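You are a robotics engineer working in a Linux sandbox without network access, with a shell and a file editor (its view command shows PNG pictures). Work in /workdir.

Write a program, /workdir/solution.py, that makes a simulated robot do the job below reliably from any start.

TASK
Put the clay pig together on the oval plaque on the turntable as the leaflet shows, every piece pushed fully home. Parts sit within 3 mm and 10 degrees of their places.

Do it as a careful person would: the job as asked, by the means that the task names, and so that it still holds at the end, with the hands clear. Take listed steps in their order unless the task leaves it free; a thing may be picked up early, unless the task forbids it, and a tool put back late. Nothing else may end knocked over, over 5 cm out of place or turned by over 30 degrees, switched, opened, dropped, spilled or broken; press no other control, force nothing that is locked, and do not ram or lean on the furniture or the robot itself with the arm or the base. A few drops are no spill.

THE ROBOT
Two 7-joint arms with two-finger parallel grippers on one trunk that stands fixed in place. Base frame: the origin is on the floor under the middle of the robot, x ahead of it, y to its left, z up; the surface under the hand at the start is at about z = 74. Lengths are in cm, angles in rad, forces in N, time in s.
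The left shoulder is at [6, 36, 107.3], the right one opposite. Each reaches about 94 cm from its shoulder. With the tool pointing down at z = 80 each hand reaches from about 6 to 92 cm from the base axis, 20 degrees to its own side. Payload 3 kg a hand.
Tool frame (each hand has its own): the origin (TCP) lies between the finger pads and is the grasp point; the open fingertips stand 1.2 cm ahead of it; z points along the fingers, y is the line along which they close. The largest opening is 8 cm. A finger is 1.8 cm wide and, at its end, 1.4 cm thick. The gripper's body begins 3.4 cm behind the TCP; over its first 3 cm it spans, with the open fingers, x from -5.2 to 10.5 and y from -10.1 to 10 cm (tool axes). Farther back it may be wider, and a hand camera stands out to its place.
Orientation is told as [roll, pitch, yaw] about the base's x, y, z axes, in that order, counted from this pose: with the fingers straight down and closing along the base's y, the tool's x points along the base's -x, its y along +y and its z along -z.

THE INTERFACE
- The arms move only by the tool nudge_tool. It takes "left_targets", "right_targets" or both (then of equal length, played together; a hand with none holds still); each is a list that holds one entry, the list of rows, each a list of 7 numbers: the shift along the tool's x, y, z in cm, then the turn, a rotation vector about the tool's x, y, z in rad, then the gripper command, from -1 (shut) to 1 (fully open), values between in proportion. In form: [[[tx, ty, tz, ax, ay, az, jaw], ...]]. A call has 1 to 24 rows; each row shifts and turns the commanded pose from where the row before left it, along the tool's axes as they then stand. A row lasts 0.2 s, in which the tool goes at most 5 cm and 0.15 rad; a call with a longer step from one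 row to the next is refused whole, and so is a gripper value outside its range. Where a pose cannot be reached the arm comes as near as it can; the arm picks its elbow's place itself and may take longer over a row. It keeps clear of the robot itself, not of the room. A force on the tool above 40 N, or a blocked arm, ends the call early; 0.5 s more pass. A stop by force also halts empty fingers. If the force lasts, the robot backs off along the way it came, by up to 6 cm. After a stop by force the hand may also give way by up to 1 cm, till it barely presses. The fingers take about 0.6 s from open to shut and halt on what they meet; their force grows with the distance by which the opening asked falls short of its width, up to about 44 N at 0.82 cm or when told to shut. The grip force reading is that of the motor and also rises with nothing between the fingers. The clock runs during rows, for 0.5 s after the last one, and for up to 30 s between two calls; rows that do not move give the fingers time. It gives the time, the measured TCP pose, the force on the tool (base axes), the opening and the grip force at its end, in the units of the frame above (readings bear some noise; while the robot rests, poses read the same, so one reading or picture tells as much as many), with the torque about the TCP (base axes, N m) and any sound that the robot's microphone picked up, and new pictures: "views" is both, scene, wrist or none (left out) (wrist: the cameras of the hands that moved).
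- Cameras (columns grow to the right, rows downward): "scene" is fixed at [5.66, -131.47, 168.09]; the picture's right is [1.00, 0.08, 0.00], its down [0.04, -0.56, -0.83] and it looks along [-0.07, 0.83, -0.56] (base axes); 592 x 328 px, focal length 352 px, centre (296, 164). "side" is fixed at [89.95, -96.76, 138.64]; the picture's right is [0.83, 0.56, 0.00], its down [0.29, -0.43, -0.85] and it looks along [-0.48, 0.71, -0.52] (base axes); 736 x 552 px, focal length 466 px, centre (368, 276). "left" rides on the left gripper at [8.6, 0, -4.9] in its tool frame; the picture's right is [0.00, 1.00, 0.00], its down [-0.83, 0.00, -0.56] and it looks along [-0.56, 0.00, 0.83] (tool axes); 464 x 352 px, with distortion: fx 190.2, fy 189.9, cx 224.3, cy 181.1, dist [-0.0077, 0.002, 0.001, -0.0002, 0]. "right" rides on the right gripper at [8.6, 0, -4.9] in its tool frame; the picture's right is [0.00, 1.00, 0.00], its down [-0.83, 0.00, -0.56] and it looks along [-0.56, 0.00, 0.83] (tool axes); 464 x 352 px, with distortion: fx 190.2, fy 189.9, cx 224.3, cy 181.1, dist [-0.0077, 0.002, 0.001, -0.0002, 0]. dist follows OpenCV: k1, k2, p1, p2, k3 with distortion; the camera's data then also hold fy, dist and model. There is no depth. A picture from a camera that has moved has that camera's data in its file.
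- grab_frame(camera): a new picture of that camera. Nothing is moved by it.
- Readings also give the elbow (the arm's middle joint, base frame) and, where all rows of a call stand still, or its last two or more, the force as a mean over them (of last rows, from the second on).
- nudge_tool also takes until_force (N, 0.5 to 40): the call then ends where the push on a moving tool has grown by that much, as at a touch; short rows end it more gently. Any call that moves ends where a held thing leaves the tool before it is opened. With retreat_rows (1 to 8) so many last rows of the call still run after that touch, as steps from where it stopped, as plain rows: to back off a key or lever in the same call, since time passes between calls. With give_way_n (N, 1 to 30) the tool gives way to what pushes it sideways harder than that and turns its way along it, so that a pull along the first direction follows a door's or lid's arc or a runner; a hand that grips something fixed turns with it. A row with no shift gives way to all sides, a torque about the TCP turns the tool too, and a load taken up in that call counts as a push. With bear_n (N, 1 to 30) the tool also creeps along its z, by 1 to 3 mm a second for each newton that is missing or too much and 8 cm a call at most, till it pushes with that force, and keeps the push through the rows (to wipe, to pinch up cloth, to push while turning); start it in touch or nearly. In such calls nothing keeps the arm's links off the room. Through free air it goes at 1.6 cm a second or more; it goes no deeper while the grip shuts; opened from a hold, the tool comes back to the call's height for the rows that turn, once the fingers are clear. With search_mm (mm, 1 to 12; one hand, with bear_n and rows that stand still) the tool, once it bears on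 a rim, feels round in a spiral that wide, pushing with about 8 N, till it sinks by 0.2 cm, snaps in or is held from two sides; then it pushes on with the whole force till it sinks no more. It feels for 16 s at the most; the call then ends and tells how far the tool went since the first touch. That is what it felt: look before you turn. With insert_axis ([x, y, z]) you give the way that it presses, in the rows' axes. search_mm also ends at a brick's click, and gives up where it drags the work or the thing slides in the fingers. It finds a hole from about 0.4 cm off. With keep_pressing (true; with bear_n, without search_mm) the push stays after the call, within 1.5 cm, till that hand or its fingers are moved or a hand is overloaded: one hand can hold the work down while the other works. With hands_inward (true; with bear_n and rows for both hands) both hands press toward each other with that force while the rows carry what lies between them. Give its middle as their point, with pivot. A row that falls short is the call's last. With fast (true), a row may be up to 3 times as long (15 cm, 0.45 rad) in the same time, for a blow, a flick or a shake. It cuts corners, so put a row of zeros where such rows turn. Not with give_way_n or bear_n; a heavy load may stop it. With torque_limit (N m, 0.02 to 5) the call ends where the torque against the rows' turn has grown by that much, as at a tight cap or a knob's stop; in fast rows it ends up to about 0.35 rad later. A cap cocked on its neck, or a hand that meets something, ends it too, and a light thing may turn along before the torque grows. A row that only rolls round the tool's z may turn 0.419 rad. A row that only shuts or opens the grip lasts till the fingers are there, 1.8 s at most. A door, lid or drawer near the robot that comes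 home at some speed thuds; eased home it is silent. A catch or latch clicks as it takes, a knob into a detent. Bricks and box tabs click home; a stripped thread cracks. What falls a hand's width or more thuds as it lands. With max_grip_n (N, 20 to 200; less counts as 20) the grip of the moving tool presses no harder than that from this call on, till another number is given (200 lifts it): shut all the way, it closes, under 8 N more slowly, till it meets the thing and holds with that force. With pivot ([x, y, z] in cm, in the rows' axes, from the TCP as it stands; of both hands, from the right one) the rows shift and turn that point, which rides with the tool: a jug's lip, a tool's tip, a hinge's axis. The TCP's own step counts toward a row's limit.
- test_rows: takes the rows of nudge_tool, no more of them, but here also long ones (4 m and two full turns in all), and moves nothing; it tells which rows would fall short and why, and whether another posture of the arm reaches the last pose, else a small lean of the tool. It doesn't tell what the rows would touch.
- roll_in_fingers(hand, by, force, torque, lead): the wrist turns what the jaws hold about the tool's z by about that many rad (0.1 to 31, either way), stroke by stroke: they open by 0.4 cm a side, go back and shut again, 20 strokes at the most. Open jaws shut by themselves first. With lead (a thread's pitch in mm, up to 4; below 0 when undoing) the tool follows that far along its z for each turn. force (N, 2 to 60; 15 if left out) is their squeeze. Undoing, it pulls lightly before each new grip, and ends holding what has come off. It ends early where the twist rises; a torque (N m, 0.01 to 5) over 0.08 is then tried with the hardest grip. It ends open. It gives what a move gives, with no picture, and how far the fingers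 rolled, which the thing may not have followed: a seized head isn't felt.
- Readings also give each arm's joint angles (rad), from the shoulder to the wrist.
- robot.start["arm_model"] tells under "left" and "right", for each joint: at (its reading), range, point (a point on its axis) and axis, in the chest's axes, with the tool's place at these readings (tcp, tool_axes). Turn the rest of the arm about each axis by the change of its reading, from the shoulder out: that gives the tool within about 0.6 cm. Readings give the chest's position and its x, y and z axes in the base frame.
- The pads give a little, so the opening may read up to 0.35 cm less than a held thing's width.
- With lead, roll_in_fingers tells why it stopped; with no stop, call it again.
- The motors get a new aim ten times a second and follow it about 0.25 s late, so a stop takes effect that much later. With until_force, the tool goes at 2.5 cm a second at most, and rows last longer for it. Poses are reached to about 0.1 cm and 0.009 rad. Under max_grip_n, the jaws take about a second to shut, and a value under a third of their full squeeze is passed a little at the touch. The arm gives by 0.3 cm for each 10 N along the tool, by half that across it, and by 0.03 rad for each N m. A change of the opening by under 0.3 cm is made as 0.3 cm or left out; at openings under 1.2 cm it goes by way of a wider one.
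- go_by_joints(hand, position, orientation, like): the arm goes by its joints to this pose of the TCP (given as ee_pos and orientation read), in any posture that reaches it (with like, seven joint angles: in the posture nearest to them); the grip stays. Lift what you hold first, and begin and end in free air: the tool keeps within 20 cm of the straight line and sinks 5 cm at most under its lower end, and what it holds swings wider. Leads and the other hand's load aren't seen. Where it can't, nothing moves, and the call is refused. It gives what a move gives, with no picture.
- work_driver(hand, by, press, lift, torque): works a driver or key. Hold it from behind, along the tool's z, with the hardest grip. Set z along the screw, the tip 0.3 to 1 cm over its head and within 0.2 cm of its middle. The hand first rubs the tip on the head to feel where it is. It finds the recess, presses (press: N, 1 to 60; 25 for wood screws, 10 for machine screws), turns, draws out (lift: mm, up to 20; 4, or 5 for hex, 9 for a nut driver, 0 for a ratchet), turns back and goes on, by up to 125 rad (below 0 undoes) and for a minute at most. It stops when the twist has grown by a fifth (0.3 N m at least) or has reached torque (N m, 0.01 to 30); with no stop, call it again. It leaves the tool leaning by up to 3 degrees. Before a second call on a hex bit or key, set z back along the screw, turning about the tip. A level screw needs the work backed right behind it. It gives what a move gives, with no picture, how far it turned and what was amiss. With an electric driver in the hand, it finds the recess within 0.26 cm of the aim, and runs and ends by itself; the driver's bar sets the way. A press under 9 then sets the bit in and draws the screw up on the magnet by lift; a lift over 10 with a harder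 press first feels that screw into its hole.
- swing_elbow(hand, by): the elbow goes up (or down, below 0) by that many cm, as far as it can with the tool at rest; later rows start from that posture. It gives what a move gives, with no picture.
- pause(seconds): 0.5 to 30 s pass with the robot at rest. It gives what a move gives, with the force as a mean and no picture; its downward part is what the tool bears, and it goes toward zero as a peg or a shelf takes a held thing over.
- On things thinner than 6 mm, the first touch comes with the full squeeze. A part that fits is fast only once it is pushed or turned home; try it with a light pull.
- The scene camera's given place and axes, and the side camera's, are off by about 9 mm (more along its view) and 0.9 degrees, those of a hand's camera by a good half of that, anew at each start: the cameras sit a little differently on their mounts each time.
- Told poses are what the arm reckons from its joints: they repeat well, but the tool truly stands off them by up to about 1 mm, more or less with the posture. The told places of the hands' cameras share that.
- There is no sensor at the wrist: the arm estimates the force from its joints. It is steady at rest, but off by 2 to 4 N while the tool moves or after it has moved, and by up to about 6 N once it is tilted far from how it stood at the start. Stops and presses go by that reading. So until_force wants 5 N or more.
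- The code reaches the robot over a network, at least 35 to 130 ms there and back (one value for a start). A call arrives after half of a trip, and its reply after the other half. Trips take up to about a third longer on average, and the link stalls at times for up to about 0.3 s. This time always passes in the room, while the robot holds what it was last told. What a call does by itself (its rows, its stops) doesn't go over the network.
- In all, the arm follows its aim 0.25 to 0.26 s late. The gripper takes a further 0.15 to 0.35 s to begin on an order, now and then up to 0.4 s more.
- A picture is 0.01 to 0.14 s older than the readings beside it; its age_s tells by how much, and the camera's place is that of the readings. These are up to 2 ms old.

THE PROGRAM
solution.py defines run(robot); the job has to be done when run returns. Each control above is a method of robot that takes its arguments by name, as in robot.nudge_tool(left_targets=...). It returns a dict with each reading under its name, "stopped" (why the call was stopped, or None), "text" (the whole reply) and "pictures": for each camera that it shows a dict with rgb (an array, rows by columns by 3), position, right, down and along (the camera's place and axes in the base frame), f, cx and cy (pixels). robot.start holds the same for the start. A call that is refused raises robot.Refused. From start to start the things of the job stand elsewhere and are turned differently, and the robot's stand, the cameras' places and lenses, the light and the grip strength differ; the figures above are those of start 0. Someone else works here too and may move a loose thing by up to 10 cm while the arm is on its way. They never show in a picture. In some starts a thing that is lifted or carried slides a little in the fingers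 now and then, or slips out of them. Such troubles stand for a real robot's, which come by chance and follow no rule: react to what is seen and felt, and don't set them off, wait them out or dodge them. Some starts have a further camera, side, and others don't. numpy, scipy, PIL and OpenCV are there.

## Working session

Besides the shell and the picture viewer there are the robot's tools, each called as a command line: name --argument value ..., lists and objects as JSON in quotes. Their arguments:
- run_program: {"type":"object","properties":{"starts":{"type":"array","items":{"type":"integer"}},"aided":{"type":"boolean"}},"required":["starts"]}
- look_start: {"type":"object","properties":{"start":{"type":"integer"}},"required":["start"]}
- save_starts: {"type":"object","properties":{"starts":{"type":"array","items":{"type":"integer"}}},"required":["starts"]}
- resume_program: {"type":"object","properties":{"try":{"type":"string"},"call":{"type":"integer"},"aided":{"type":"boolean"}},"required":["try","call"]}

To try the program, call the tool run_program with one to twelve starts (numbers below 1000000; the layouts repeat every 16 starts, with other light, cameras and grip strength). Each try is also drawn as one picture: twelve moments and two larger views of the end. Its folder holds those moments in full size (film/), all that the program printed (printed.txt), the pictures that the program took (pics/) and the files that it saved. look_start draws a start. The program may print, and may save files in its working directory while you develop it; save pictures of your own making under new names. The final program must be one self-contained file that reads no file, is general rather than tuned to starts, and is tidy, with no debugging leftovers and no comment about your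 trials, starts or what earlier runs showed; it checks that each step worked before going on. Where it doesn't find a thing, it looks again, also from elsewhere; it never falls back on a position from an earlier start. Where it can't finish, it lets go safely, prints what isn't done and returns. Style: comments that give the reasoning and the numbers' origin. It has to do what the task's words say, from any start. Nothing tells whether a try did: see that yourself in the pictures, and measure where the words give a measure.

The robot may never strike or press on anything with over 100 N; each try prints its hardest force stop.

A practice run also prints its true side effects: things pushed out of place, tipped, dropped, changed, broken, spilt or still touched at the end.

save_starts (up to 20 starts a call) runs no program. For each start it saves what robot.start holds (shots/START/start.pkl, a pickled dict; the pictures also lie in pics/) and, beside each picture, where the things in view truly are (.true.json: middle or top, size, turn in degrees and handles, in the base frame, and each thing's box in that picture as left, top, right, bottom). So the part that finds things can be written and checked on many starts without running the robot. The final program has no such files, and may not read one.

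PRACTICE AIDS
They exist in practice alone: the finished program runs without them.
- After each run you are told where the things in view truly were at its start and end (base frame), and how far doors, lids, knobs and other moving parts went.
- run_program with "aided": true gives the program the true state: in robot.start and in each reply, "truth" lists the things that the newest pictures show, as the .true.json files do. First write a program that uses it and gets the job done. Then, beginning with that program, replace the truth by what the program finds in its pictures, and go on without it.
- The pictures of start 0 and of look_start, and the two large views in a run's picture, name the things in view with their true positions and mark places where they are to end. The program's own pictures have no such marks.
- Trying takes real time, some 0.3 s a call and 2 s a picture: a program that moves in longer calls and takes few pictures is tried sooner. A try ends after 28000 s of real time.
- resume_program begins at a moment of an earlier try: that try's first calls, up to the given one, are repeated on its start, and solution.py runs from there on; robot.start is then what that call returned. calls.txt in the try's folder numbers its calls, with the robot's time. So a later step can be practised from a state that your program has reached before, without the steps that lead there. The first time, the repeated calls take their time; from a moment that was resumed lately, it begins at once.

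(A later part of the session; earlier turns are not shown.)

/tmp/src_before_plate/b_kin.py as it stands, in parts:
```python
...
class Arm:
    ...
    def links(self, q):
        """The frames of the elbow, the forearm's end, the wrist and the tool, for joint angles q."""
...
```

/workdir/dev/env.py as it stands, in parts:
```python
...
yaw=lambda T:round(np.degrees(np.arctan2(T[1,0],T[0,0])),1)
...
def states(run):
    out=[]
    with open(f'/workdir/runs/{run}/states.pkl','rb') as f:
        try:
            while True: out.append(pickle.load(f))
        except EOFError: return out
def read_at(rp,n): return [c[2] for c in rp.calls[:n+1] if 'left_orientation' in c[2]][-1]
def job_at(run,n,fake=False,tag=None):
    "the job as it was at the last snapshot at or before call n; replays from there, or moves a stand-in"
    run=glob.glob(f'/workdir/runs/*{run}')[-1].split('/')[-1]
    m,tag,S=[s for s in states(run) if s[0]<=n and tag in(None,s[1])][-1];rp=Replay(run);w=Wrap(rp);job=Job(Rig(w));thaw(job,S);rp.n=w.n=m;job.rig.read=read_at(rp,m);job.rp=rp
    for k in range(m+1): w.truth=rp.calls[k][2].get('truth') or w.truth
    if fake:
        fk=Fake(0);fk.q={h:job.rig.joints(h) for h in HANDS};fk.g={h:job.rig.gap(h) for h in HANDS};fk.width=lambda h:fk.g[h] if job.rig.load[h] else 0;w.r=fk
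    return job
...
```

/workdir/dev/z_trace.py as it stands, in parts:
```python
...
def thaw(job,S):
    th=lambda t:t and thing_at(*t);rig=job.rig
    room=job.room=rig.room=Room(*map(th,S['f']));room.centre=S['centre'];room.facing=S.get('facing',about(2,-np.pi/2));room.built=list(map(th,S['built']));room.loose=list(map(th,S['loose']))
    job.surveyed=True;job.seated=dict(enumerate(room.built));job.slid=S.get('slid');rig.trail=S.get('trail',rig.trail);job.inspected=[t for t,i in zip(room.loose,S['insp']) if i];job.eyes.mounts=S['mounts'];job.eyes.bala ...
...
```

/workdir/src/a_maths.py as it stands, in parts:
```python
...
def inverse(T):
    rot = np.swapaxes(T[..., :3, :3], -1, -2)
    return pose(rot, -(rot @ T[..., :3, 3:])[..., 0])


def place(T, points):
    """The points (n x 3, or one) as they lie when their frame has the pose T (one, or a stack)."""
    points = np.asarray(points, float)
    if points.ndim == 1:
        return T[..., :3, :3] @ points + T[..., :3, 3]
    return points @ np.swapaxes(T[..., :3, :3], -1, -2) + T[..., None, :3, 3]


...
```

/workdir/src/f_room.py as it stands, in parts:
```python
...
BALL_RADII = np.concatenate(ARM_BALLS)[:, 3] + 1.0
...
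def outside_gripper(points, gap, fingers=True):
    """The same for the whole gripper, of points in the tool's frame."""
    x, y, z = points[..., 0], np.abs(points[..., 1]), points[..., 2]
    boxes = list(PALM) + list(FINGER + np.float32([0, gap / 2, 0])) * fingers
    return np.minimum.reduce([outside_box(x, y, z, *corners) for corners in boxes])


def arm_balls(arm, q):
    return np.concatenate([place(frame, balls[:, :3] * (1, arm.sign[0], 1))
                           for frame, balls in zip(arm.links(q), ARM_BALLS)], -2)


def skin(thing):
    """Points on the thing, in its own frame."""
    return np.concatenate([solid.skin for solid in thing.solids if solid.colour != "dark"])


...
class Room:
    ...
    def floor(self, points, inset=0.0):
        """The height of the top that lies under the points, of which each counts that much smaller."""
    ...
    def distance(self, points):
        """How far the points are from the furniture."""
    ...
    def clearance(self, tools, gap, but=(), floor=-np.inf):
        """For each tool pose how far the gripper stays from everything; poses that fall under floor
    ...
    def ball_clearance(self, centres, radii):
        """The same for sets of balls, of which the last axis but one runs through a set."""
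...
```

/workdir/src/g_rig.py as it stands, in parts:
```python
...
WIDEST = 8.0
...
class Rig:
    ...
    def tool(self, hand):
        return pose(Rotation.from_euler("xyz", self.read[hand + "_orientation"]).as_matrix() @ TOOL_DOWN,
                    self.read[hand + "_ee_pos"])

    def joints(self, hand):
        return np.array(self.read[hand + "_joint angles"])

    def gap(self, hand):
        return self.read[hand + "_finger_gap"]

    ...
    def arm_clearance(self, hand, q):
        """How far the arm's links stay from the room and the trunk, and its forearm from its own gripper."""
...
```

View /workdir/v/a.png

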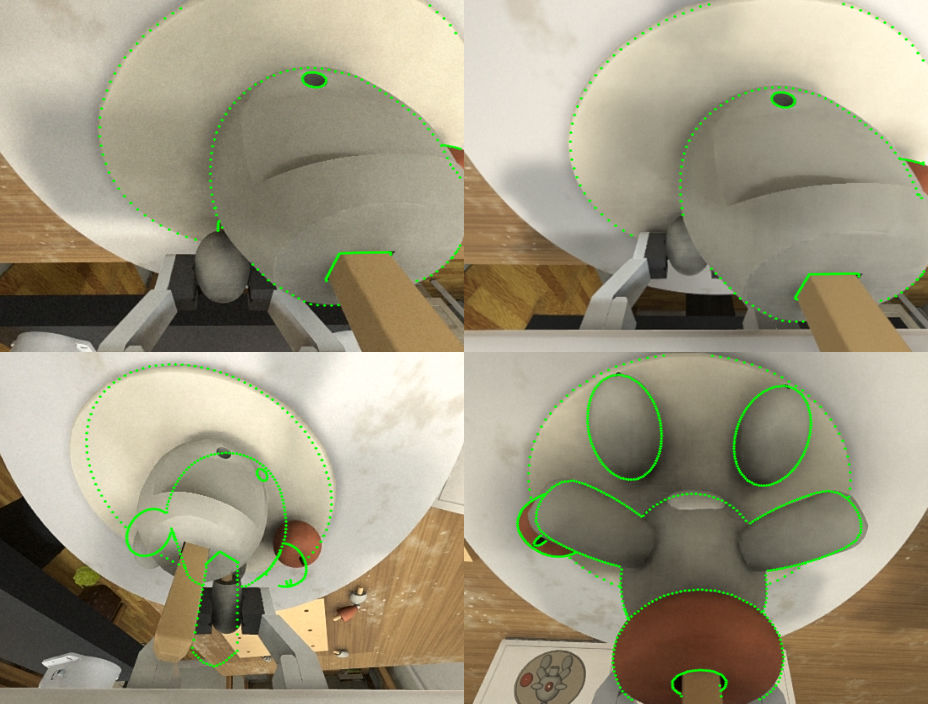

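```bash
cd /workdir && export OPENBLAS_NUM_THREADS=1; grep -c "leant" runs/0[23]*/log.txt | grep -v ":0"; cat > dev/t_lean.py <<'E'
exec(open('/workdir/dev/env.py').read())
job=job_at('031_start116',521,tag='advance');rp=job.rp;rig=job.rig;room=job.room
for n in(518,520,521,522):
    rig.read=read_at(rp,n);q=rig.joints('left');arm=rig.arms['left'];b=arm_balls(arm,q[None])[0];T=rig.tool('left')
    print(n,q.round(2),'tool z',T[:3,2].round(2),'x',T[:3,0].round(2),'armcl',rig.arm_clearance('left',q[None]).round(1),'grip',room.clearance(T[None],rig.gap('left'),but=room.loose).round(1))
    print('  furn',(room.distance(b)-BALL_RADII).round(1))
    print('  things',np.array([room.ball_clearance(b[None,i:i+1],BALL_RADII[i:i+1])[0] for i in range(len(b))]).round(1))
    print('  own',(outside_gripper(place(inverse(T),b[:8]),WIDEST)-BALL_RADII[:8]).round(1))
print(b.round(0)[5:]);print(room.turntable.T[:3,3],room.leaflet.T[:3,3],yaw(room.leaflet.T))
for t in rp.calls[519][2]['truth']+rp.calls[523][2].get('truth',[]): print(t['name'],t.get('centre'),t.get('size'))
print(rp.calls[521][2]['text'][:300])
E
python3 dev/t_lean.py; ls runs/031_start116/film runs/031_start116/pics | grep -E "^5[012]|film|^[0-9]+_" | head -30
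```

```text
runs/031_start116/log.txt:3
518 [ 0.52  1.13 -0.13  1.21  0.32  0.16 -3.32] tool z [ 0.56 -0.23 -0.79] x [ 0.73 -0.3   0.61] armcl [0.8] grip [0.8]
  furn [24.6 25.9 25.9 23.7 19.8 18.3 15.5 12.2  6.5  5.7 13.9  9.6  7.7  6.4  7.2  7.2]
  things [24.6 25.9 25.9 21.5 16.  15.4 14.2 12.2  6.5  3.   4.1  2.8  0.8  4.1  7.2  2.3]
  own [37.2 37.8 33.3 28.  22.3 18.9 14.   9.1]
520 [ 0.49  1.44 -0.17  0.74  0.26  0.32 -3.23] tool z [ 0.56 -0.23 -0.79] x [ 0.73 -0.3   0.61] armcl [-0.1] grip [0.6]
  furn [16.1 16.2 17.2 15.9 12.8 11.6  9.4  6.6  1.7  1.3  9.7  5.4  3.4  2.3  3.1  3.1]
  things [16.1 16.2 17.2 15.9 11.2 11.2  9.4  6.6  1.7 -0.1  2.9  3.8  0.7  2.3  3.1  3.1]
  own [34.3 35.2 31.6 26.9 21.4 18.2 13.5  8.8]
521 [ 0.49  1.43 -0.17  0.75  0.26  0.31 -3.23] tool z [ 0.57 -0.23 -0.79] x [ 0.73 -0.3   0.62] armcl [-0.2] grip [0.6]
  furn [16.1 16.3 17.3 16.  12.8 11.6  9.4  6.6  1.7  1.3  9.7  5.4  3.4  2.3  3.1  3.1]
  things [16.1 16.3 17.3 16.  11.2 11.3  9.4  6.6  1.7 -0.2  2.8  3.8  0.7  2.3  3.1  3.1]
  own [34.5 35.4 31.7 27.  21.4 18.3 13.5  8.8]
522 [ 0.51  1.13 -0.12  1.22  0.28  0.15 -3.3 ] tool z [ 0.57 -0.23 -0.79] x [ 0.73 -0.3   0.61] armcl [0.6] grip [0.7]
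  furn [24.6 25.8 25.8 23.6 19.6 18.  15.2 11.8  6.1  5.4 13.7  9.3  7.4  6.2  7.   7. ]
  things [24.6 25.8 25.8 21.3 15.8 15.1 14.  11.8  6.1  2.9  4.   2.7  0.6  4.1  7.   2.3]
  own [37.3 37.8 33.3 28.  22.3 18.9 14.   9. ]
[[ 53.   8. 105.]
 [ 56.   4. 101.]
 [ 59.   1.  98.]
 [ 63.   1.  93.]
 [ 65.   7.  93.]
 [ 70.   8. 101.]
 [ 73.   7.  96.]
 [ 68.   8.  95.]
 [ 76.   6.  93.]
 [ 74.  -0.  92.]
 [ 79.  11.  92.]]
[70.32 18.22 80.86] [94.3   6.93 74.61] -1.8
clay arm [69.1, 15.5, 86.1] [1.6, 1.6, 4.1]
clay arm [69.1, 20.2, 86.1] [1.6, 1.6, 4.1]
curly clay tail [74.4, 17.8, 84.4] [1.4, 1.4, 3.5]
clay pig body [71.3, 17.8, 85.0] [5.5, 5.4, 5.5]
clay collar [71.3, 17.8, 88.3] [4.0, 4.0, 1.1]
clay snout [87.0, 1.1, 75.3] [2.2, 2.2, 2.7]
pointed clay hat [79.7, -17.5, 76.9] [1.8, 1.8, 4.1]
clay ear [87.1, -15.3, 75.9] [2.1, 1.2, 3.9]
clay ear [69.3, -36.5, 75.5] [2.1, 1.2, 3.9]
clay pig head [71.4, 17.8, 91.2] [5.3, 5.2, 4.6]
clay trotter [66.6, 20.5, 83.3] [2.3, 3.1, 2.1]
clay trotter [66.6, 15.3, 83.3] [2.3, 3.1, 2.1]
clay apple [70.1, 12.2, 83.5] [2.6, 2.6, 2.4]
figure ware board [70.1, 5.0, 74.4] [88.0, 33.0, 0.9]
clay pig leaflet [103.8, 6.6, 87.3] [42.0, 19.3, 26.5]
oval clay plaque [70.2, 17.9, 85.9] [15.9, 12.4, 10.0]
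clay arm [69.0, 15.5, 86.1] [1.6, 1.6, 4.1]
clay arm [69.2, 20.3, 86.1] [1.6, 1.6, 4.1]
curly clay tail [74.4, 17.7, 84.4] [1.4, 1.4, 3.5]
clay pig body [71.3, 17.8, 85.0] [5.5, 5.4, 5.5]
clay collar [71.3, 17.8, 88.3] [4.0, 4.0, 1.1]
clay snout [84.1, 2.3, 79.3] [2.2, 2.2, 2.7]
pointed clay hat [79.7, -17.5, 76.9] [1.8, 1.8, 4.1]
clay ear [87.1, -15.3, 75.9] [2.1, 1.2, 3.9]
clay ear [69.3, -36.5, 75.5] [2.1, 1.2, 3.9]
clay pig head [71.4, 17.8, 91.2] [5.3, 5.2, 4.6]
clay trotter [66.7, 20.6, 83.3] [2.3, 3.1, 2.1]
clay trotter [66.5, 15.5, 83.3] [2.3, 3.1, 2.1]
clay apple [69.9, 12.2, 83.5] [2.6, 2.6, 2.4]
figure ware board [70.1, 5.0, 74.4] [88.0, 33.0, 0.9]
clay pig leaflet [103.8, 6.6, 87.3] [42.0, 19.3, 26.5]
oval clay plaque [70.2, 17.9, 85.9] [15.9, 12.4, 10.0]
t: 799.8
left_ee_pos: [87.13, 1.07, 77.77]
left_orientation: [0.0, 0.663, 2.754]
left_force: [-0.1, -1.6, 0.9]
left_mean force: [-0.02, -1.67, 0.83]
left_moment: [0.18, -0.04, -0.12]
left_finger_gap: 2.1
left_gripper_force: 29.8
left_joint angles: [0.492, 1.431, -0.166, 0.75, 0.265, 0.309, -3.229]
l
runs/031_start116/film:
00_0s.png
01_35s.png
02_91s.png
03_118s.png
04_169s.png
05_240s.png
06_338s.png
07_469s.png
08_658s.png
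09_785s.png
10_922s.png
11_1070s.png
000_left.json
000_left.png
000_right.json
000_right.png
000_scene.json
000_scene.png
000_side.json
000_side.png
004_left.json
004_left.png
006_left.json
006_left.png
010_left.json
010_left.png
012_left.json
012_left.png
015_left.json
```

```bash
cd /workdir && cat src/h_plan.py
```

```text
# ----------------------------------------------------------------------------------------------
# Choosing grips
# ----------------------------------------------------------------------------------------------
PAD_MIDDLE = 0.35           # along the tool's z: a pad runs from 0.5 cm behind the TCP to the tip
SLACKS = (1.6, 0.7)         # how much wider than a part the fingers open: with room, and without
PUSH_OPENING = 5.0          # two fingers that far apart push the plate without spinning it
PUSH_PLAY = 0.6             # between them and its rim as they come down
SPIN_OPENING = 1.5          # of the fingers that turn the plate by its top
STAND_OFF = 2.0             # from a seat's entry to the first touch
LET_GO = 0.8                # how much wider than a part the fingers open to let go of it
AWKWARD = 12.5              # a plan that costs more hangs on the pads' edges: better to shift the part first
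TIPS_OVER = 35 * DEG        # a part that is let go no further than this off a way of lying falls into it


@dataclass
class Reach:
    """A tool pose, the pose from which a straight move leads there, and the posture at that one."""
    T: np.ndarray
    entry: np.ndarray
    q: np.ndarray
    opening: float
    run: np.ndarray         # the postures on the way in
    cost: float
    onward: float = 0       # for a place to rest: the cost of taking the part on from there


def grip_styles(upright, contacts, leans):
    """Grips from tool axes [azimuth] and the points midway between the two contacts. A style is a
    lean about the closing line and the spot on the pads that meets the contacts. Returns the tool's
    poses [style, azimuth] and a cost to each style that grows as the spot nears the pad's edge."""
    spots = [(0, PAD_MIDDLE), (0, 0.62), (0, 0.8), (0.3, 0.62), (-0.3, 0.62), (0.52, 0.82), (-0.52, 0.82)]
    lean, u, w = np.array([(a * DEG, *spot) for a in leans for spot in spots]).T
    rot = upright @ about(1, lean)[:, None]
    tools = pose(rot, contacts - (rot @ np.c_[u, 0 * u, w][:, None, :, None])[..., 0])
    edge = np.minimum(0.9 - np.abs(u), 1.2 - w)
    return tools, (4 * (0.85 - edge) + 0.5 * np.abs(lean) + np.abs(u))[:, None]


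def square_grips(kind):
    """Grips for fitting a part, in its own frame: the fingers close across its axis, at its waist.
    Returns the tool's poses [style, azimuth], the width at each azimuth and the costs."""
    size = KINDS[kind]
    azimuths = np.arange(0, 360, 10 if size.width == size.depth else 90) * DEG      # an oval only square
    leans = np.arange(-60, 61, 7.5) if size.width > 5 else np.arange(-172.5, 181, 7.5)
    tools, cost = grip_styles(about(2, azimuths + np.pi / 2) @ TOOL_DOWN, size.waist * EZ, leans)
    # Farther out it holds less well, but the fingers clear the pig better; over the hat, they clear the ears.
    outs = [0, 0.45, 0.85][:1 + (size.stroke == DOWEL) + (kind == "hat")]
    tools = np.concatenate([shifted(tools, out * EZ) for out in outs])
    cost = np.concatenate([cost + 4.4 * out for out in outs])
    widths = np.hypot(size.width * np.cos(azimuths), size.depth * np.sin(azimuths))
    return tools, widths, cost + (widths > size.width + 0.1) * 2.0


def carrying_grips(part, daring):
    """Grips that only have to carry a part, in the base frame: any two opposite spots of its clay, or
    of the whole of it, will do if the line between them is within the pads' friction (25 degrees)."""
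    azimuth, slope = grid(np.arange(0, 360, 10), [0, -20, 20]).T * DEG
    upright = np.tile(about(2, azimuth + np.arctan2(part.T[1, 2], part.T[0, 2])) @ about(0, slope) @ TOOL_DOWN, (2, 1, 1))
    closing, ends = upright[:, :, 1], []
    whole = place(part.T, np.concatenate([solid.points for solid in part.solids]))
    for sign in (1, -1):
        along = sign * closing @ whole.T
        along[:len(slope), len(part.solids[0].points):] = -np.inf
        weights = np.exp((along - along.max(1, keepdims=True)) / 0.02)
        ends.append(weights @ whole / weights.sum(1, keepdims=True))
    skew = angle_between(ends[0] - ends[1], closing)
    keep = skew < 25 * DEG
    keep[len(slope):] &= np.linalg.norm(np.subtract(*np.split(ends[0] - ends[1], 2)), axis=1) > 0.1
    first, second = ends[0][keep], ends[1][keep]
    tools, cost = grip_styles(upright[keep], (first + second) / 2, np.arange(-45, 46, 9))
    widths = np.ceil(np.sum((first - second) * closing[keep], 1) * 10) / 10
    # Taken end to end, a part tends to swing round till it lies across the fingers.
    cost = cost + 12 * skew[keep] + 3 * np.abs(np.tile(slope, 2)[keep]) + 2.5 * (widths - widths.min())
    # Taken across its corners, a long one may shoot out; the tail, whose coils are not its outline, the soonest.
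    slant = np.arccos(np.minimum(np.abs(closing[keep] @ part.T[:3, 2]), 1)) / DEG
    cornered = (KINDS[part.kind].stroke == DOWEL) & (slant > (12 if part.kind == "tail" else 33)) & (slant < 55)
    cost[:, cornered] += 8 if daring else np.inf
    for end in (first, second):
        x, _, z = np.moveaxis((inverse(tools) @ np.c_[end, np.ones(len(end))][..., None])[..., :3, 0], -1, 0)
        cost[(np.abs(x) > 0.8) | (z > 1.05) | (z < -0.4)] = np.inf
    for column, width in enumerate(widths):         # nor may the dowel be in the fingers' way
        cost[clearance_to(part, tools[:, column], width + 0.3) < 0, column] = np.inf
    return tools, widths, cost


def tightness(clearance):
    """The cost of passing that near to something."""
    return np.where(clearance > 0.05, 4 * np.exp(-np.maximum(clearance, 0) / 0.35), np.inf)


def clearances(room, tools, gaps, but=()):
    """Room.clearance for a table of poses with an opening to each column."""
    out = np.zeros(tools.shape[:2])
    for gap in np.unique(gaps.round(2)):
        columns = gaps.round(2) == gap
        some = tools[:, columns].reshape(-1, 4, 4)
        rough = room.distance(place(some, gripper_skin(gap)[::23])).min(1)
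        rough[rough > 0] = room.clearance(some[rough > 0], gap, but, floor=0)
        out[:, columns] = rough.reshape(len(tools), -1)
    return out


def seat_clearances(room, tools, widths, but=()):
    """At a seat the fingers need room both while they hold the part and as they let go of it."""
    out = clearances(room, tools, widths + LET_GO, but)
    for column, near in enumerate(((out > -0.15) & (out < 0.45)).T):
        out[near, column] = np.minimum(out[near, column], room.clearance(tools[near, column], widths[column], but) + 0.03)
    return out


def posture_costs(arm, tools, wanted):
    """How awkward the best posture is for each of the wanted poses; infinite for the rest."""
    out = np.full(wanted.shape, np.inf)
    for index in zip(*np.nonzero(wanted)):
        q = arm.postures(tools[index], 40)
        if len(q):
            out[index] = arm.awkwardness(q).min()
    return out


def find_reach(rig, hand, T, ways, opening, but=(), daring=0):
    """The best way in to the pose T, of the given shifts from it; None if none is free."""
    arm, shares = rig.arms[hand], np.array([1, 0.7, 0.4, 0.2, 0])[:, None]
    lines = [pose(T[:3, :3], T[:3, 3] + shares * by) for by in ways]
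    room = np.array([rig.room.clearance(line, opening, but) for line in lines]) + daring
    costs = tightness(room).mean(1) + tightness(room[:, 0] - 0.6)
    for i in np.argsort(costs)[:np.isfinite(costs).sum()]:
        choice = rig.postures(hand, lines[i][0])
        for q in choice[::max(1, len(choice) // 8)][:5]:
            run = arm.follow(q, lines[i])
            if run is not None and rig.arm_clearance(hand, run).min() > 0:
                return Reach(T, lines[i][0], q, opening, run, costs[i] + arm.awkwardness(run).max())
    return None


def ways_from_table(T):
    """Up, back along the fingers, between these two, or along the pads."""
    back, along = -T[:3, 2], T[:3, 0]
    return [5.5 * unit(by) for by in (EZ, back, EZ + back, back + 0.5 * along, back - 0.5 * along) if unit(by)[2] > 0.4]


def pick_costs(room, part, tools, widths):
    """For a table of grips on a part that lies in the room: their costs, and how wide to open."""
    by_slack = np.array([tightness(clearances(room, tools, widths + slack, [part])) + 0.8 * i
                         for i, slack in enumerate(SLACKS)])
    # As they close, the fingers must not catch on the edge of the board or the block, which are loose.
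    for column, width in enumerate(widths):
        tips = gripper_skin(width)[:2 * len(FINGER_SKIN)]
        by_slack[:, room.distance(place(tools[:, column], tips[tips[:, 2] > 0])).min(1) < 0.05, column] = np.inf
    for failed in room.failed:      # what went wrong within 0.7 cm and 18 degrees of a grip is likely to again
        alike = np.abs(tools[..., :3, 1] @ failed[:3, 1]) * (tools[..., :3, 2] @ failed[:3, 2])
        by_slack += 6 * np.exp(-np.sum((tools - failed)[..., :3, 3] ** 2, -1) / 0.7 ** 2 - (1 - alike) / 0.05)
    return by_slack.min(0), np.minimum(widths + np.take(SLACKS, by_slack.argmin(0)), WIDEST)


@dataclass
class Plan:
    hand: str
    part: Thing
    pick: Reach
    seat: Reach
    width: float
    cost: float


def seating_grips(rig, part, goal):
    """Those of the square grips with which the hand has room at the goal, and the cost of that room."""
    grips, widths, grip_cost = square_grips(part.kind)
    seat_cost = tightness(seat_clearances(rig.room, goal @ grips, widths, [part]) + rig.daring)
    styles = np.isfinite(seat_cost).any(1)
    return grips[styles], widths, grip_cost[styles], seat_cost[styles]


def plan_move(rig, part, goal, choice=None):
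    """The cheapest way to pick the part up and set it down at the goal with one grip, or None."""
    size, room = KINDS[part.kind], rig.room
    grips, widths, grip_cost, seat_cost = choice or seating_grips(rig, part, goal)
    if not len(grips):
        return None
    picks, seats = part.T @ grips, goal @ grips
    pick_cost, openings = pick_costs(room, part, picks, widths)
    pick_cost += grip_cost
    # From one azimuth at the pick, the part's symmetry leads to these at the seat.
    count = len(widths)
    offsets = np.arange(0, count, count // (size.turns or count))
    partners = (np.arange(count)[:, None] + offsets) % count
    seat_wanted = np.isfinite(seat_cost) & np.isfinite(pick_cost)[:, partners].any(2)
    pick_wanted = np.isfinite(pick_cost) & np.isfinite(seat_cost)[:, partners].any(2)
    options = []
    for hand in HANDS:
        first = pick_cost + posture_costs(rig.arms[hand], picks, pick_wanted)
        second = seat_cost + posture_costs(rig.arms[hand], seats, seat_wanted)
        total = first[:, :, None] + second[:, partners]
        options += [(total[s, a, k], hand, s, a, partners[a, k]) for s, a, k in np.argwhere(np.isfinite(total))]
    best, picked, seated = None, {}, {}
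    for rough, hand, s, a, b in sorted(options):
        if best is not None and (rough > best.cost or len(picked) + len(seated) > 40):
            break
        if (hand, s, a) not in picked:
            picked[hand, s, a] = find_reach(rig, hand, picks[s, a], ways_from_table(picks[s, a]), openings[s, a], [part])
        if picked[hand, s, a] and (hand, s, b) not in seated:
            seated[hand, s, b] = find_reach(rig, hand, seats[s, b], [(size.stroke + STAND_OFF) * goal[:3, 2]],
                                            widths[b] + LET_GO, [part], rig.daring)
        pick, seat = picked[hand, s, a], seated.get((hand, s, b))
        if pick and seat:
            cost = max(rough, pick.cost + seat.cost + pick_cost[s, a] + seat_cost[s, b])
            if best is None or cost < best.cost:
                best = Plan(hand, part, pick, seat, widths[a], cost)
    return best


def plan_seat(rig, hand, goal):
    """The best way to the goal for the part that the hand holds, as it now lies in the fingers. That is
    1 mm off the plan, or so, which the gripper's boxes have to spare."""
    load, opening, daring = rig.load[hand], rig.gap(hand) + LET_GO, rig.daring + 0.1
    size, ways = KINDS[load.kind], []
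    tools = (goal @ pose(about(2, np.linspace(0, 2 * np.pi, size.turns or 36, endpoint=False))) @ inverse(load.T))[None]
    costs = tightness(seat_clearances(rig.room, tools, np.full(tools.shape[1], rig.gap(hand))) + daring)
    costs = (costs + posture_costs(rig.arms[hand], tools, np.isfinite(costs)) + 0.3 * turn_between(tools, rig.tool(hand)))[0]
    for i in np.argsort(costs)[:np.isfinite(costs).sum()]:
        reach = find_reach(rig, hand, tools[0, i], [(size.stroke + STAND_OFF) * goal[:3, 2]], opening, (), daring)
        ways += [(reach.cost + costs[i], reach)] if reach else []
        if len(ways) > 3:
            break
    return min(ways, key=lambda way: way[0])[1] if ways else None


def plan_twist(rig, part, angle):
    """A grip on a seated part from which the hand can turn it by that angle about its axis, or None.
    The plan's second reach is where the turn ends."""
    grips, widths, costs = square_grips(part.kind)
    tools = part.T @ pose(about(2, np.linspace(0, angle, 4)))[:, None, None] @ grips
    for stage in tools:
        costs = costs + tightness(seat_clearances(rig.room, stage, widths, [part])) / 2
    options = []
    for hand in HANDS:
        total = costs + posture_costs(rig.arms[hand], tools[0], np.isfinite(costs))
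        options += [(total[s, a], hand, s, a) for s, a in np.argwhere(np.isfinite(total))]
    for cost, hand, s, a in sorted(options)[:30]:
        reaches = [find_reach(rig, hand, T, [(DOWEL + STAND_OFF) * part.T[:3, 2]], widths[a] + LET_GO, [part])
                   for T in tools[[0, -1], s, a]]
        run = rig.arms[hand].follow(reaches[0].run[-1], tools[:, s, a]) if all(reaches) else None
        if run is not None and rig.arm_clearance(hand, run).min() > 0:
            return Plan(hand, part, *reaches, widths[a], cost)
    return None


def unhandiness(kind, rot):
    """How far parts with these axes are from lying in the handiest way; an oval's long axis also has to be level."""
    size = KINDS[kind]
    off = np.abs(np.arccos(np.clip(rot[..., 2, 2], -1, 1)) - size.tilts[0] * DEG)
    return off + (size.width != size.depth) * np.abs(np.arcsin(np.clip(rot[..., 2, size.long_axis], -1, 1)))


def free_spots(room, part):
    """Level places on the table, the board or the block with room all round, and their costs."""
    spots = grid(np.arange(TABLE_FRONT + 9, TABLE_BACK - 9, 2.0), np.arange(TABLE_END + 9, 44, 2.0), [0])
    spots[:, :2] += room.centre
    spots[:, 2] = room.floor(spots)
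    spots = spots[(room.floor(spots, 4) == room.floor(spots, -4)) & (room.distance(spots + 6 * EZ) > 4.5)]
    gaps = [room.beyond_plate(spots - share * room.way_back()) - 2 for share in (0, 0.5, 1)]
    gaps += [np.linalg.norm(spots - middle(thing), axis=1) - thing.solids[0].radius
             for thing in room.loose if thing is not part]
    gap = np.min(gaps, 0) - part.solids[0].radius
    costs = 6 * np.exp(-gap / 3) + np.linalg.norm(spots - middle(part), axis=1) / 15
    costs += 1.5 * (spots[:, 2] == BLOCK_Z) * (KINDS[part.kind].stroke == DOWEL)    # a dowel does not show on the block
    return spots[gap > 2], costs[gap > 2]


def settled(room, kind, T):
    """A part that is let go in the pose T, once it has tipped into the nearest way of lying. In doubt, by up
    to 10 degrees, that is not the handiest one."""
    size, centre, tilt = KINDS[kind], SHAPES[kind][0].middle, angle_between(T[:3, 2], EZ) / DEG
    rest = min(size.tilts, key=lambda way: abs(way - tilt) + 20 * (way == size.tilts[0]))
    rot = turn(unit(np.cross(EZ, T[:3, 2]) + 1e-6 * EX) * (rest - tilt) * DEG) @ T[:3, :3]
    if size.width != size.depth and 0 < rest < 180:     # an oval rolls onto its flatter side
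        rot = rot @ about(2, wrap(2 * np.arctan2(rot[2, 1], rot[2, 0]) + np.pi * (1 - size.long_axis)) / 2)
    part = thing_at(kind, pose(rot, place(T, centre) - rot @ centre))
    part.T[2, 3] += room.floor(middle(part)) - place(part.T, skin(part))[:, 2].min()
    return part


def onward_cost(rig, part, goal, choice):
    """Of taking the part to the goal as it lies; if it lies badly, nothing so long as it can be tipped a good way back."""
    off = unhandiness(part.kind, part.T[:3, :3])
    if off < TIPS_OVER:
        plan = plan_move(rig, part, goal, choice)
        return plan.cost if plan else np.inf
    plan = plan_shift(rig, part)
    left = unhandiness(part.kind, (plan.seat.T @ inverse(plan.pick.T) @ part.T)[:3, :3]) if plan else off
    return 0 if left < off - 60 * DEG else np.inf


def find_rest(rig, hand, part, held, rot, opening, goal=None):
    """A way to put down the part, which has the pose held in the tool's frame, on a free spot, with
    the tool's axes rot but turned about the vertical; if it can be, so that it can go on to the goal.
    Each turn is tried low down and on the block, beside which the palm can get lower than the part."""
    room, lies, found = rig.room, part.T, []
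    spots, costs = free_spots(room, part)
    costs = costs + rig.dice.uniform(0, 40 * rig.daring, len(costs))
    order = np.argsort(costs)
    order = np.r_[order[spots[order, 2] != BLOCK_Z][:54:3], order[spots[order, 2] == BLOCK_Z][:14:2]]
    if not len(order):
        return None
    spots, rots = spots[order], about(2, np.arange(0, 360, 30) * DEG) @ rot
    points = place(pose(rots) @ held, skin(part))
    lowest = np.minimum(points[..., 2].min(1), (gripper_skin(opening) @ rot[2]).min() - 0.12)
    tools = pose(rots, spots[:, None] - np.c_[points.mean(1)[:, :2], lowest])
    costs = costs[order, None] + tightness(clearances(room, tools, np.full(len(rots), opening), [part]))
    costs += posture_costs(rig.arms[hand], tools, np.isfinite(costs))
    levels = [np.where((spots[:, 2:] == BLOCK_Z) == raised, costs, np.inf) for raised in (False, True)]
    options = sorted((cost, level[:, i].argmin(), i) for level in levels for i, cost in enumerate(level.min(0)) if cost < np.inf)
    choice = goal is not None and seating_grips(rig, part, goal)
    for _, spot, i in options:
        reach = find_reach(rig, hand, tools[spot, i], [5 * EZ], opening, [part])
        if reach and choice:
            part.T = settled(room, part.kind, reach.T @ held).T
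            reach.onward, part.T = onward_cost(rig, part, goal, choice), lies
        if reach and reach.onward < AWKWARD:
            return reach
        found += [reach] if reach else []
    return min(found, key=lambda reach: reach.onward, default=None)


def tippings(kind, tools, held, opening):
    """For grips on a part, which has the poses held in the tools' frames: the tools' axes after the
    turn about the closing line that best lays it on a top, and how unhandy it then is."""
    leans = np.arange(-99, 100, 4.5) * DEG
    rot = tools[:, None, :3, :3] @ about(1, leans)
    points = np.concatenate([solid.points for solid in SHAPES[kind]])[::3]
    lowest = (rot[..., 2, :] @ np.swapaxes(place(held, points), 1, 2)).min(-1)
    drop = lowest - (rot[..., 2, :] @ gripper_skin(opening).T).min(-1) + 0.12      # where the hand lands first
    cost = unhandiness(kind, rot @ held[:, None, :3, :3]) + 0.05 * np.abs(leans) + (drop > 0) * (1.5 + 5 * drop)
    return rot[np.arange(len(rot)), cost.argmin(1)], cost.min(1)


def plan_shift(rig, part, goal=None):
    """A way to move the part to a free spot, turned as far toward its handiest way of lying as the
    hand can turn without touching the top; None if there is none."""
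    tools, widths, grip_cost = carrying_grips(part, rig.daring)
    costs, openings = pick_costs(rig.room, part, tools, widths)
    options = np.argwhere(np.isfinite(costs + grip_cost))
    costs, helds = (costs + grip_cost)[tuple(options.T)], inverse(tools[tuple(options.T)]) @ part.T
    rots = np.zeros((len(options), 3, 3))
    for some in np.array_split(np.arange(len(options)), len(options) // 100 + 1) if len(options) else ():
        rots[some], unhandy = tippings(part.kind, tools[tuple(options[some].T)], helds[some], widths.max() + LET_GO)
        costs[some] += 12 * unhandy
    hands = sorted(HANDS, key=lambda hand: np.linalg.norm(rig.arms[hand].shoulder - middle(part)))
    tries = 0
    for i in np.argsort(costs)[:min(600, np.isfinite(costs).sum())]:
        s, a = options[i]
        for hand in hands:
            if tries < 6 and len(rig.postures(hand, tools[s, a])):
                pick = find_reach(rig, hand, tools[s, a], ways_from_table(tools[s, a]), openings[s, a], [part])
                rest = pick and find_rest(rig, hand, part, helds[i], rots[i], widths[a] + LET_GO, goal)
                tries += bool(pick)
                if rest:
                    return Plan(hand, part, pick, rest, widths[a], costs[i])
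    return None


def plan_push(rig, by):
    """A push on the plate's rim that slides the turntable by that much: the hand and its reach.
    None if there is none, or if something stands in the turntable's way."""
    room, pushes, steps = rig.room, [], np.linspace(0.25, 1, 4)[:, None] * by
    points = np.concatenate([place(thing.T, skin(thing)) for thing in room.loose + [room.block]])
    under = (PLATE_RADIUS - FOOT_RADIUS) * (points[:, 2] < PLATE_Z - PLATE_THICKNESS - 0.3)
    if (room.beyond_plate(points - steps[:, None]) + under).min() < 1:
        return None
    for hand, half_turn, lean in itertools.product(HANDS, (0, np.pi), (0, -13, 13, -26, 26)):
        rot = about(2, np.arctan2(by[1], by[0])) @ about(1, lean * DEG) @ about(2, half_turn) @ TOOL_DOWN
        line = pose(rot, room.turntable.T[:3, 3] - 0.4 * EZ - np.arange(14, 19, 0.1)[:, None] * unit(by))
        fingers = place(line, gripper_skin(PUSH_OPENING)[:2 * len(FINGER_SKIN)])
        T = line[np.argmax(room.distance(fingers).min(1) > PUSH_PLAY - 0.2)]
        reach, tools = find_reach(rig, hand, T, [4 * EZ], PUSH_OPENING), pose(rot, T[:3, 3] + steps)
        run = reach and rig.arms[hand].follow(reach.run[-1], tools)
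        gaps = []
        for tool, q, part_way in zip(tools, run, steps) if run is not None else ():
            room.slide_turntable(part_way)
            gaps += [room.clearance(tool[None], PUSH_OPENING)[0], rig.arm_clearance(hand, q[None])[0]]
            room.slide_turntable(-part_way)
        if gaps and min(gaps) > 0.2:
            pushes.append((reach.cost + abs(lean) / 15, hand, reach))
    return min(pushes, key=lambda push: push[0])[1:] if pushes else None


def plan_spin(rig, angle):
    """A fingertip's way on the plate, just inside its rim and with the camera outward, that turns the plate
    by that angle: the hand, its reach and the poses on the arc. None if there is none."""
    room, spins = rig.room, []
    for hand, azimuth in itertools.product(HANDS, np.arange(90, 271, 22.5) * DEG):
        turns = about(2, azimuth + np.linspace(0, angle, int(abs(angle) / 0.1) + 2))
        tools = pose(turns @ about(2, np.pi) @ TOOL_DOWN, room.turntable.T[:3, 3] + turns @ (PLATE_RADIUS - 2, 0, 1.6))
        reach = find_reach(rig, hand, tools[0], [4 * EZ], SPIN_OPENING)
        run = reach and rig.arms[hand].follow(reach.run[-1], tools)
        if (run is not None and rig.arm_clearance(hand, run).min() > 0.2
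                and room.clearance(tools, SPIN_OPENING, room.built).min() > 0.2):
            spins.append((reach.cost + rig.arms[hand].awkwardness(run).max(), hand, reach, tools))
    return min(spins, key=lambda spin: spin[0])[1:] if spins else None


def plan_slide(rig, part):
    """The plate overhangs the board, and the palm cannot get down beside it. This finds a short slide of
    the turntable that frees the part, leaves its foot on the board and can be undone."""
    room, options = rig.room, []
    slides = grid([-7.5, -4, 0, 4, 7.5], [-14, -10, -7, -4, 0, 4, 7, 10, 14], [0]) + room.way_back()
    for by in sorted(slides, key=np.linalg.norm):
        length = np.linalg.norm(by)
        if options and length > options[0][2] + 3:
            break
        if length < 2 or by @ (middle(part) - room.turntable.T[:3, 3]) > 0 or not plan_push(rig, by):
            continue
        room.slide_turntable(by)
        loose, room.loose = room.loose, [part]
        plan = plan_shift(rig, part)
        room.loose = [thing for thing in loose if thing is not part]
        if plan and (np.linalg.norm(room.way_back()) < 2 or plan_push(rig, room.way_back())):
            options.append((plan.cost + 2 * plan.pick.cost + length / 2, by, length))
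        room.loose = loose
        room.slide_turntable(-by)
    return min(options, key=lambda option: option[0])[1] if options else None
```

```bash
cd /workdir && cat src/b_kin.py
```

```text
# ----------------------------------------------------------------------------------------------
# The arms' kinematics. The lengths are those of robot.start["arm_model"] with all joints at zero,
# where the arm stands straight up and its joints turn about z, y, z, y, z, y, z.
# ----------------------------------------------------------------------------------------------
UPPER_ARM = np.array([8.25, 0, 31.6])       # shoulder to elbow
FOREARM = np.array([-8.25, 0, 38.4])        # elbow to wrist
WRIST_TO_TCP = np.array([-8.8, 0, 20.7])
JOINT_MARGIN = 0.12                         # kept from each joint's end, so that short moves still fit


class Arm:
    def __init__(self, hand, start):
        model = start["arm_model"][hand]
        self.hand = hand
        self.side = 1 if hand == "left" else -1
        self.shoulder = np.add(start["chest position"], model["point"][0])
        self.sign = np.where(np.arange(7) % 2, 1, np.sign(model["axis"][0][2]))
        self.low, self.high = np.array(model["range"]).T

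    def links(self, q):
        """The frames of the elbow, the forearm's end, the wrist and the tool, for joint angles q."""
        a = np.asarray(q) * self.sign
        upper = about(2, a[..., 0]) @ about(1, a[..., 1]) @ about(2, a[..., 2])
        lower = upper @ about(1, a[..., 3])
        twisted = lower @ about(2, a[..., 4])
        wrist = twisted @ about(1, a[..., 5])
        elbow_at = self.shoulder + upper @ UPPER_ARM
        wrist_at = elbow_at + lower @ FOREARM
        return (pose(lower, elbow_at), pose(twisted, wrist_at), pose(wrist, wrist_at),
                pose(wrist @ about(2, a[..., 6]), wrist_at + wrist @ WRIST_TO_TCP))

    def tool(self, q):
        return self.links(q)[3]

    def postures(self, T, samples=110):
        """All joint angles that give the tool the pose T. With the last joint fixed the rest
        follows in closed form, so that joint is stepped through its range."""
        last = np.linspace(self.low[6], self.high[6], samples) * self.sign[6]
        wrist = T[:3, :3] @ about(2, -last)
        reach = T[:3, 3] - wrist @ WRIST_TO_TCP - self.shoulder
        upper, fore = np.linalg.norm(UPPER_ARM), np.linalg.norm(FOREARM)
        cosine = (np.sum(reach ** 2, 1) - upper ** 2 - fore ** 2) / (2 * upper * fore)
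        bend = (np.arccos(np.clip(cosine, -1, 1)) + np.arctan2(UPPER_ARM[0], UPPER_ARM[2])
                - np.arctan2(FOREARM[0], FOREARM[2]))
        in_forearm = about(1, -bend) @ UPPER_ARM + FOREARM
        in_wrist = np.einsum("nji,nj->ni", wrist, reach)
        sine = -in_wrist[:, 1] / np.minimum(in_forearm[:, 0], -1e-6)
        keep = np.flatnonzero((np.abs(cosine) < 0.985) & (np.abs(sine) < 1))   # never quite stretched
        twist = np.arcsin(sine[keep])
        twist, keep = np.r_[twist, wrap(np.pi - twist)], np.r_[keep, keep]
        nod = wrap(np.arctan2(in_forearm[keep, 0] * np.cos(twist), in_forearm[keep, 2])
                   - np.arctan2(in_wrist[keep, 0], in_wrist[keep, 2]))
        r = wrist[keep] @ about(1, -nod) @ about(2, -twist) @ about(1, -bend[keep])
        lean = np.arccos(np.clip(r[:, 2, 2], -1, 1))
        first, third = np.arctan2(r[:, 1, 2], r[:, 0, 2]), np.arctan2(r[:, 2, 1], -r[:, 2, 0])
        rest = np.c_[bend[keep], twist, nod, last[keep]]
        q = np.r_[np.c_[first, lean, third, rest],
                  np.c_[wrap(first + np.pi), -lean, wrap(third + np.pi), rest]] * self.sign
        return q[np.all((q > self.low + JOINT_MARGIN) & (q < self.high - JOINT_MARGIN), 1)]

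    def awkwardness(self, q):
        """Small for an elbow that stands up over the line from shoulder to wrist, for an arm that is
        not stretched and for joints far from their ends."""
        room = np.minimum(q - self.low, self.high - q)
        return (0.5 * q[..., 0] ** 2 + 0.8 * q[..., 2] ** 2 + 0.3 * q[..., 4] ** 2
                + 6 * np.sum(np.maximum(0.5 - room, 0) ** 2, -1)
                + 6 * np.maximum(1.15 - q[..., 3], 0) ** 2)

    def follow(self, q, poses):
        """Joint angles along a run of tool poses when each step moves the joints least, as the
        robot's own straight moves roughly do; None where that leaves the joints' ranges."""
        out = []
        for T in poses:
            for _ in range(8):
                near = self.tool(q + np.r_[np.zeros((1, 7)), 1e-4 * np.eye(7)])
                miss = np.c_[(T[:3, 3] - near[:, :3, 3]) / 30,
                             turn_vector(T[:3, :3] @ np.swapaxes(near[:, :3, :3], 1, 2))]
                if np.linalg.norm(miss[0]) < 1e-3:
                    break
                slope = (miss[0] - miss[1:]).T / 1e-4
                q = q + slope.T @ np.linalg.solve(slope @ slope.T + 1e-4 * np.eye(6), miss[0])
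            else:
                return None
            if np.any(q < self.low + 0.03) or np.any(q > self.high - 0.03) or q[3] < 0.7:
                return None
            out.append(q)
        return np.array(out)
```

```bash
cd /workdir && export OPENBLAS_NUM_THREADS=1; cat > dev/t_armcl.py <<'E'
exec(open('/workdir/dev/env.py').read())
import os
rows=[]
for d in sorted(glob.glob('/workdir/runs/03[1]*')+glob.glob('/workdir/runs/029*')):
    run=os.path.basename(d);S=[s for s in states(run) if s[1]=='advance'];job=job_at(run,S[1][0],tag='advance');rp=job.rp;rig=job.rig;k=1;last=None
    for n in range(S[1][0],len(rp.calls)):
        while k+1<len(S) and S[k+1][0]<=n: k+=1;thaw(job,S[k][2])
        name,a,r=rp.calls[n]
        if 'left_orientation' not in r: continue
        h=a.get('hand') or ('left' if 'left_targets' in a else 'right');rig.read=r;room=job.room;room.loose=[]
        b=arm_balls(rig.arms[h],rig.joints(h)[None])[0]
        f=room.distance(b)-BALL_RADII;t=room.ball_clearance(b[:,None],BALL_RADII[:,None])
        i=t.argmin()
        if t[i]<1.5: rows.append((round(float(t[i]),1),int(i),round(float(f[i]),1),run[:3]+'_'+run[9:],n,k,name[:5],round(rig.joints(h)[3],2)))
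best={}
for r in rows: key=(r[3],r[5]);best[key]=min(best.get(key,r),r)
print(len(best));print(collections.Counter((r[1],int(np.floor(r[0]*2))/2) for r in best.values()))
for r in sorted(best.values())[:30]: print(r)
E
time python3 dev/t_armcl.py
```

```text
47
Counter({(13, -5.0): 4, (8, 0.0): 4, (13, 1.0): 4, (1, 0.5): 4, (13, 0.5): 3, (14, 1.0): 3, (8, 0.5): 3, (10, 0.0): 3, (15, 1.0): 3, (9, -0.5): 2, (10, 1.0): 2, (8, 1.0): 2, (15, 0.5): 2, (1, 1.0): 2, (14, 0.5): 1, (13, -0.5): 1, (1, 1.5): 1, (13, -3.0): 1, (13, -1.0): 1, (10, -0.5): 1})
(-4.7, 13, 7.9, '029_100', 530, 27, 'nudge', np.float64(1.19))
(-4.7, 13, 8.0, '031_116', 503, 26, 'nudge', np.float64(1.21))
(-4.7, 13, 8.0, '031_116', 567, 30, 'nudge', np.float64(1.74))
(-4.6, 13, 8.1, '029_100', 562, 29, 'nudge', np.float64(1.74))
(-3.0, 13, 8.0, '031_110', 596, 33, 'nudge', np.float64(1.6))
(-0.7, 13, 7.9, '031_110', 623, 35, 'nudge', np.float64(2.15))
(-0.3, 13, 8.1, '029_96', 406, 20, 'nudge', np.float64(1.54))
(-0.2, 9, 1.0, '029_100', 547, 28, 'nudge', np.float64(0.72))
(-0.2, 9, 1.3, '031_116', 521, 27, 'nudge', np.float64(0.75))
(-0.1, 10, -0.1, '031_125', 433, 23, 'nudge', np.float64(1.31))
(0.1, 8, 2.5, '029_96', 420, 21, 'nudge', np.float64(1.17))
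(0.1, 8, 11.1, '031_123', 613, 33, 'nudge', np.float64(1.29))
(0.1, 10, 0.1, '029_96', 78, 3, 'go_by', np.float64(1.53))
(0.1, 10, 0.1, '031_125', 435, 24, 'nudge', np.float64(1.35))
(0.2, 8, 11.0, '029_107', 571, 31, 'nudge', np.float64(1.28))
(0.3, 10, 0.3, '031_110', 74, 3, 'go_by', np.float64(1.97))
(0.4, 8, 8.4, '029_99', 562, 28, 'nudge', np.float64(1.64))
(0.5, 8, 7.6, '031_110', 609, 34, 'nudge', np.float64(0.92))
(0.7, 8, 10.5, '029_107', 390, 21, 'nudge', np.float64(1.53))
(0.7, 8, 10.5, '031_123', 367, 20, 'nudge', np.float64(1.53))
(0.7, 14, 0.7, '029_107', 439, 24, 'nudge', np.float64(1.65))
(0.7, 15, 0.7, '031_105', 278, 14, 'go_by', np.float64(1.11))
(0.8, 13, 7.9, '029_96', 483, 23, 'nudge', np.float64(2.22))
(0.8, 13, 8.0, '029_103', 666, 34, 'nudge', np.float64(1.95))
(0.8, 13, 8.0, '031_119', 629, 34, 'nudge', np.float64(1.94))
(0.9, 1, 0.9, '031_114', 108, 4, 'go_by', np.float64(2.68))
(0.9, 1, 0.9, '031_114', 327, 34, 'go_by', np.float64(2.16))
(0.9, 1, 0.9, '031_114', 332, 40, 'go_by', np.float64(2.16))
(0.9, 1, 0.9, '031_114', 347, 41, 'go_by', np.float64(2.16))
(0.9, 15, 0.9, '031_105', 282, 15, 'nudge', np.float64(1.12))
real	0m10.674s
user	0m9.826s
sys	0m0.149s
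```

```bash
cd /workdir && export OPENBLAS_NUM_THREADS=1; cat > dev/t_lean.py <<'E'
exec(open('/workdir/dev/env.py').read())
for run,n in(('031_start116',521),('029_start100',547)):
    job=job_at(run,n,tag='advance');rp=job.rp;rig=job.rig;room=job.room
    rig.read=read_at(rp,n);q=rig.joints('left');arm=rig.arms['left'];b=arm_balls(arm,q[None])[0];L=arm.links(q)
    for t in [room.turntable,room.plaque]+room.built:
        p=place(t.T,skin(t));d=np.linalg.norm(p[:,None]-b,axis=-1)-BALL_RADII+1;i,j=np.unravel_index(d.argmin(),d.shape)
        if d.min()<4: print(run,t.kind,d.min().round(1),'ball',j,'f1',(place(inverse(L[1]),p[i])*(1,arm.sign[0],1)).round(1),'f2',(place(inverse(L[2]),p[i])*(1,arm.sign[0],1)).round(1),'tool',place(inverse(L[3]),p[i]).round(1))
    print(q.round(2))
E
python3 dev/t_lean.py
```

```text
031_start116 turntable 2.3 ball 9 f1 [6.4 1.6 4.6] f2 [4.7 1.6 6.4] tool [-13.3   2.7 -14.3]
031_start116 plaque 2.4 ball 9 f1 [ 5.7 -2.8  2.8] f2 [ 4.6 -2.8  4.4] tool [-13.6  -1.6 -16.3]
031_start116 body 3.9 ball 12 f1 [ 1.2 -8.3  1. ] f2 [ 0.9 -8.3  1.4] tool [-10.3  -7.4 -19.3]
031_start116 apple 1.4 ball 9 f1 [ 3.4 -3.7  2.3] f2 [ 2.5 -3.7  3.2] tool [-11.6  -2.7 -17.5]
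031_start116 arm 2.7 ball 9 f1 [ 2.7 -5.8 -0.9] f2 [ 2.9 -5.8 -0. ] tool [-12.1  -4.7 -20.7]
031_start116 collar 3.5 ball 12 f1 [-0.3 -8.5 -0.2] f2 [-0.2 -8.5 -0.3] tool [ -9.3  -7.7 -21. ]
031_start116 head 2.4 ball 12 f1 [-2.4 -7.7 -1.3] f2 [-1.9 -7.7 -2. ] tool [ -7.5  -7.1 -22.7]
[ 0.49  1.43 -0.17  0.75  0.26  0.31 -3.23]
029_start100 turntable 2.1 ball 9 f1 [6.4 1.6 4.1] f2 [4.6 1.6 6.2] tool [-13.3   1.9 -14.5]
029_start100 plaque 2.3 ball 9 f1 [ 5.7 -2.7  2.7] f2 [ 4.4 -2.7  4.6] tool [-13.2  -2.4 -16.1]
029_start100 apple 1.4 ball 9 f1 [ 3.4 -3.7  2.2] f2 [ 2.4 -3.7  3.3] tool [-11.3  -3.4 -17.4]
029_start100 arm 2.7 ball 9 f1 [ 3.  -5.7 -1.1] f2 [ 3.2 -5.7  0. ] tool [-12.1  -5.4 -20.7]
029_start100 collar 3.8 ball 12 f1 [-0.1 -8.7 -0.3] f2 [ 0.1 -8.7 -0.3] tool [ -9.1  -8.5 -21. ]
029_start100 head 2.8 ball 12 f1 [-2.1 -8.  -1.5] f2 [-1.5 -8.  -2.1] tool [ -7.5  -7.8 -22.8]
[ 0.47  1.45 -0.13  0.72  0.17  0.36 -3.17]
```

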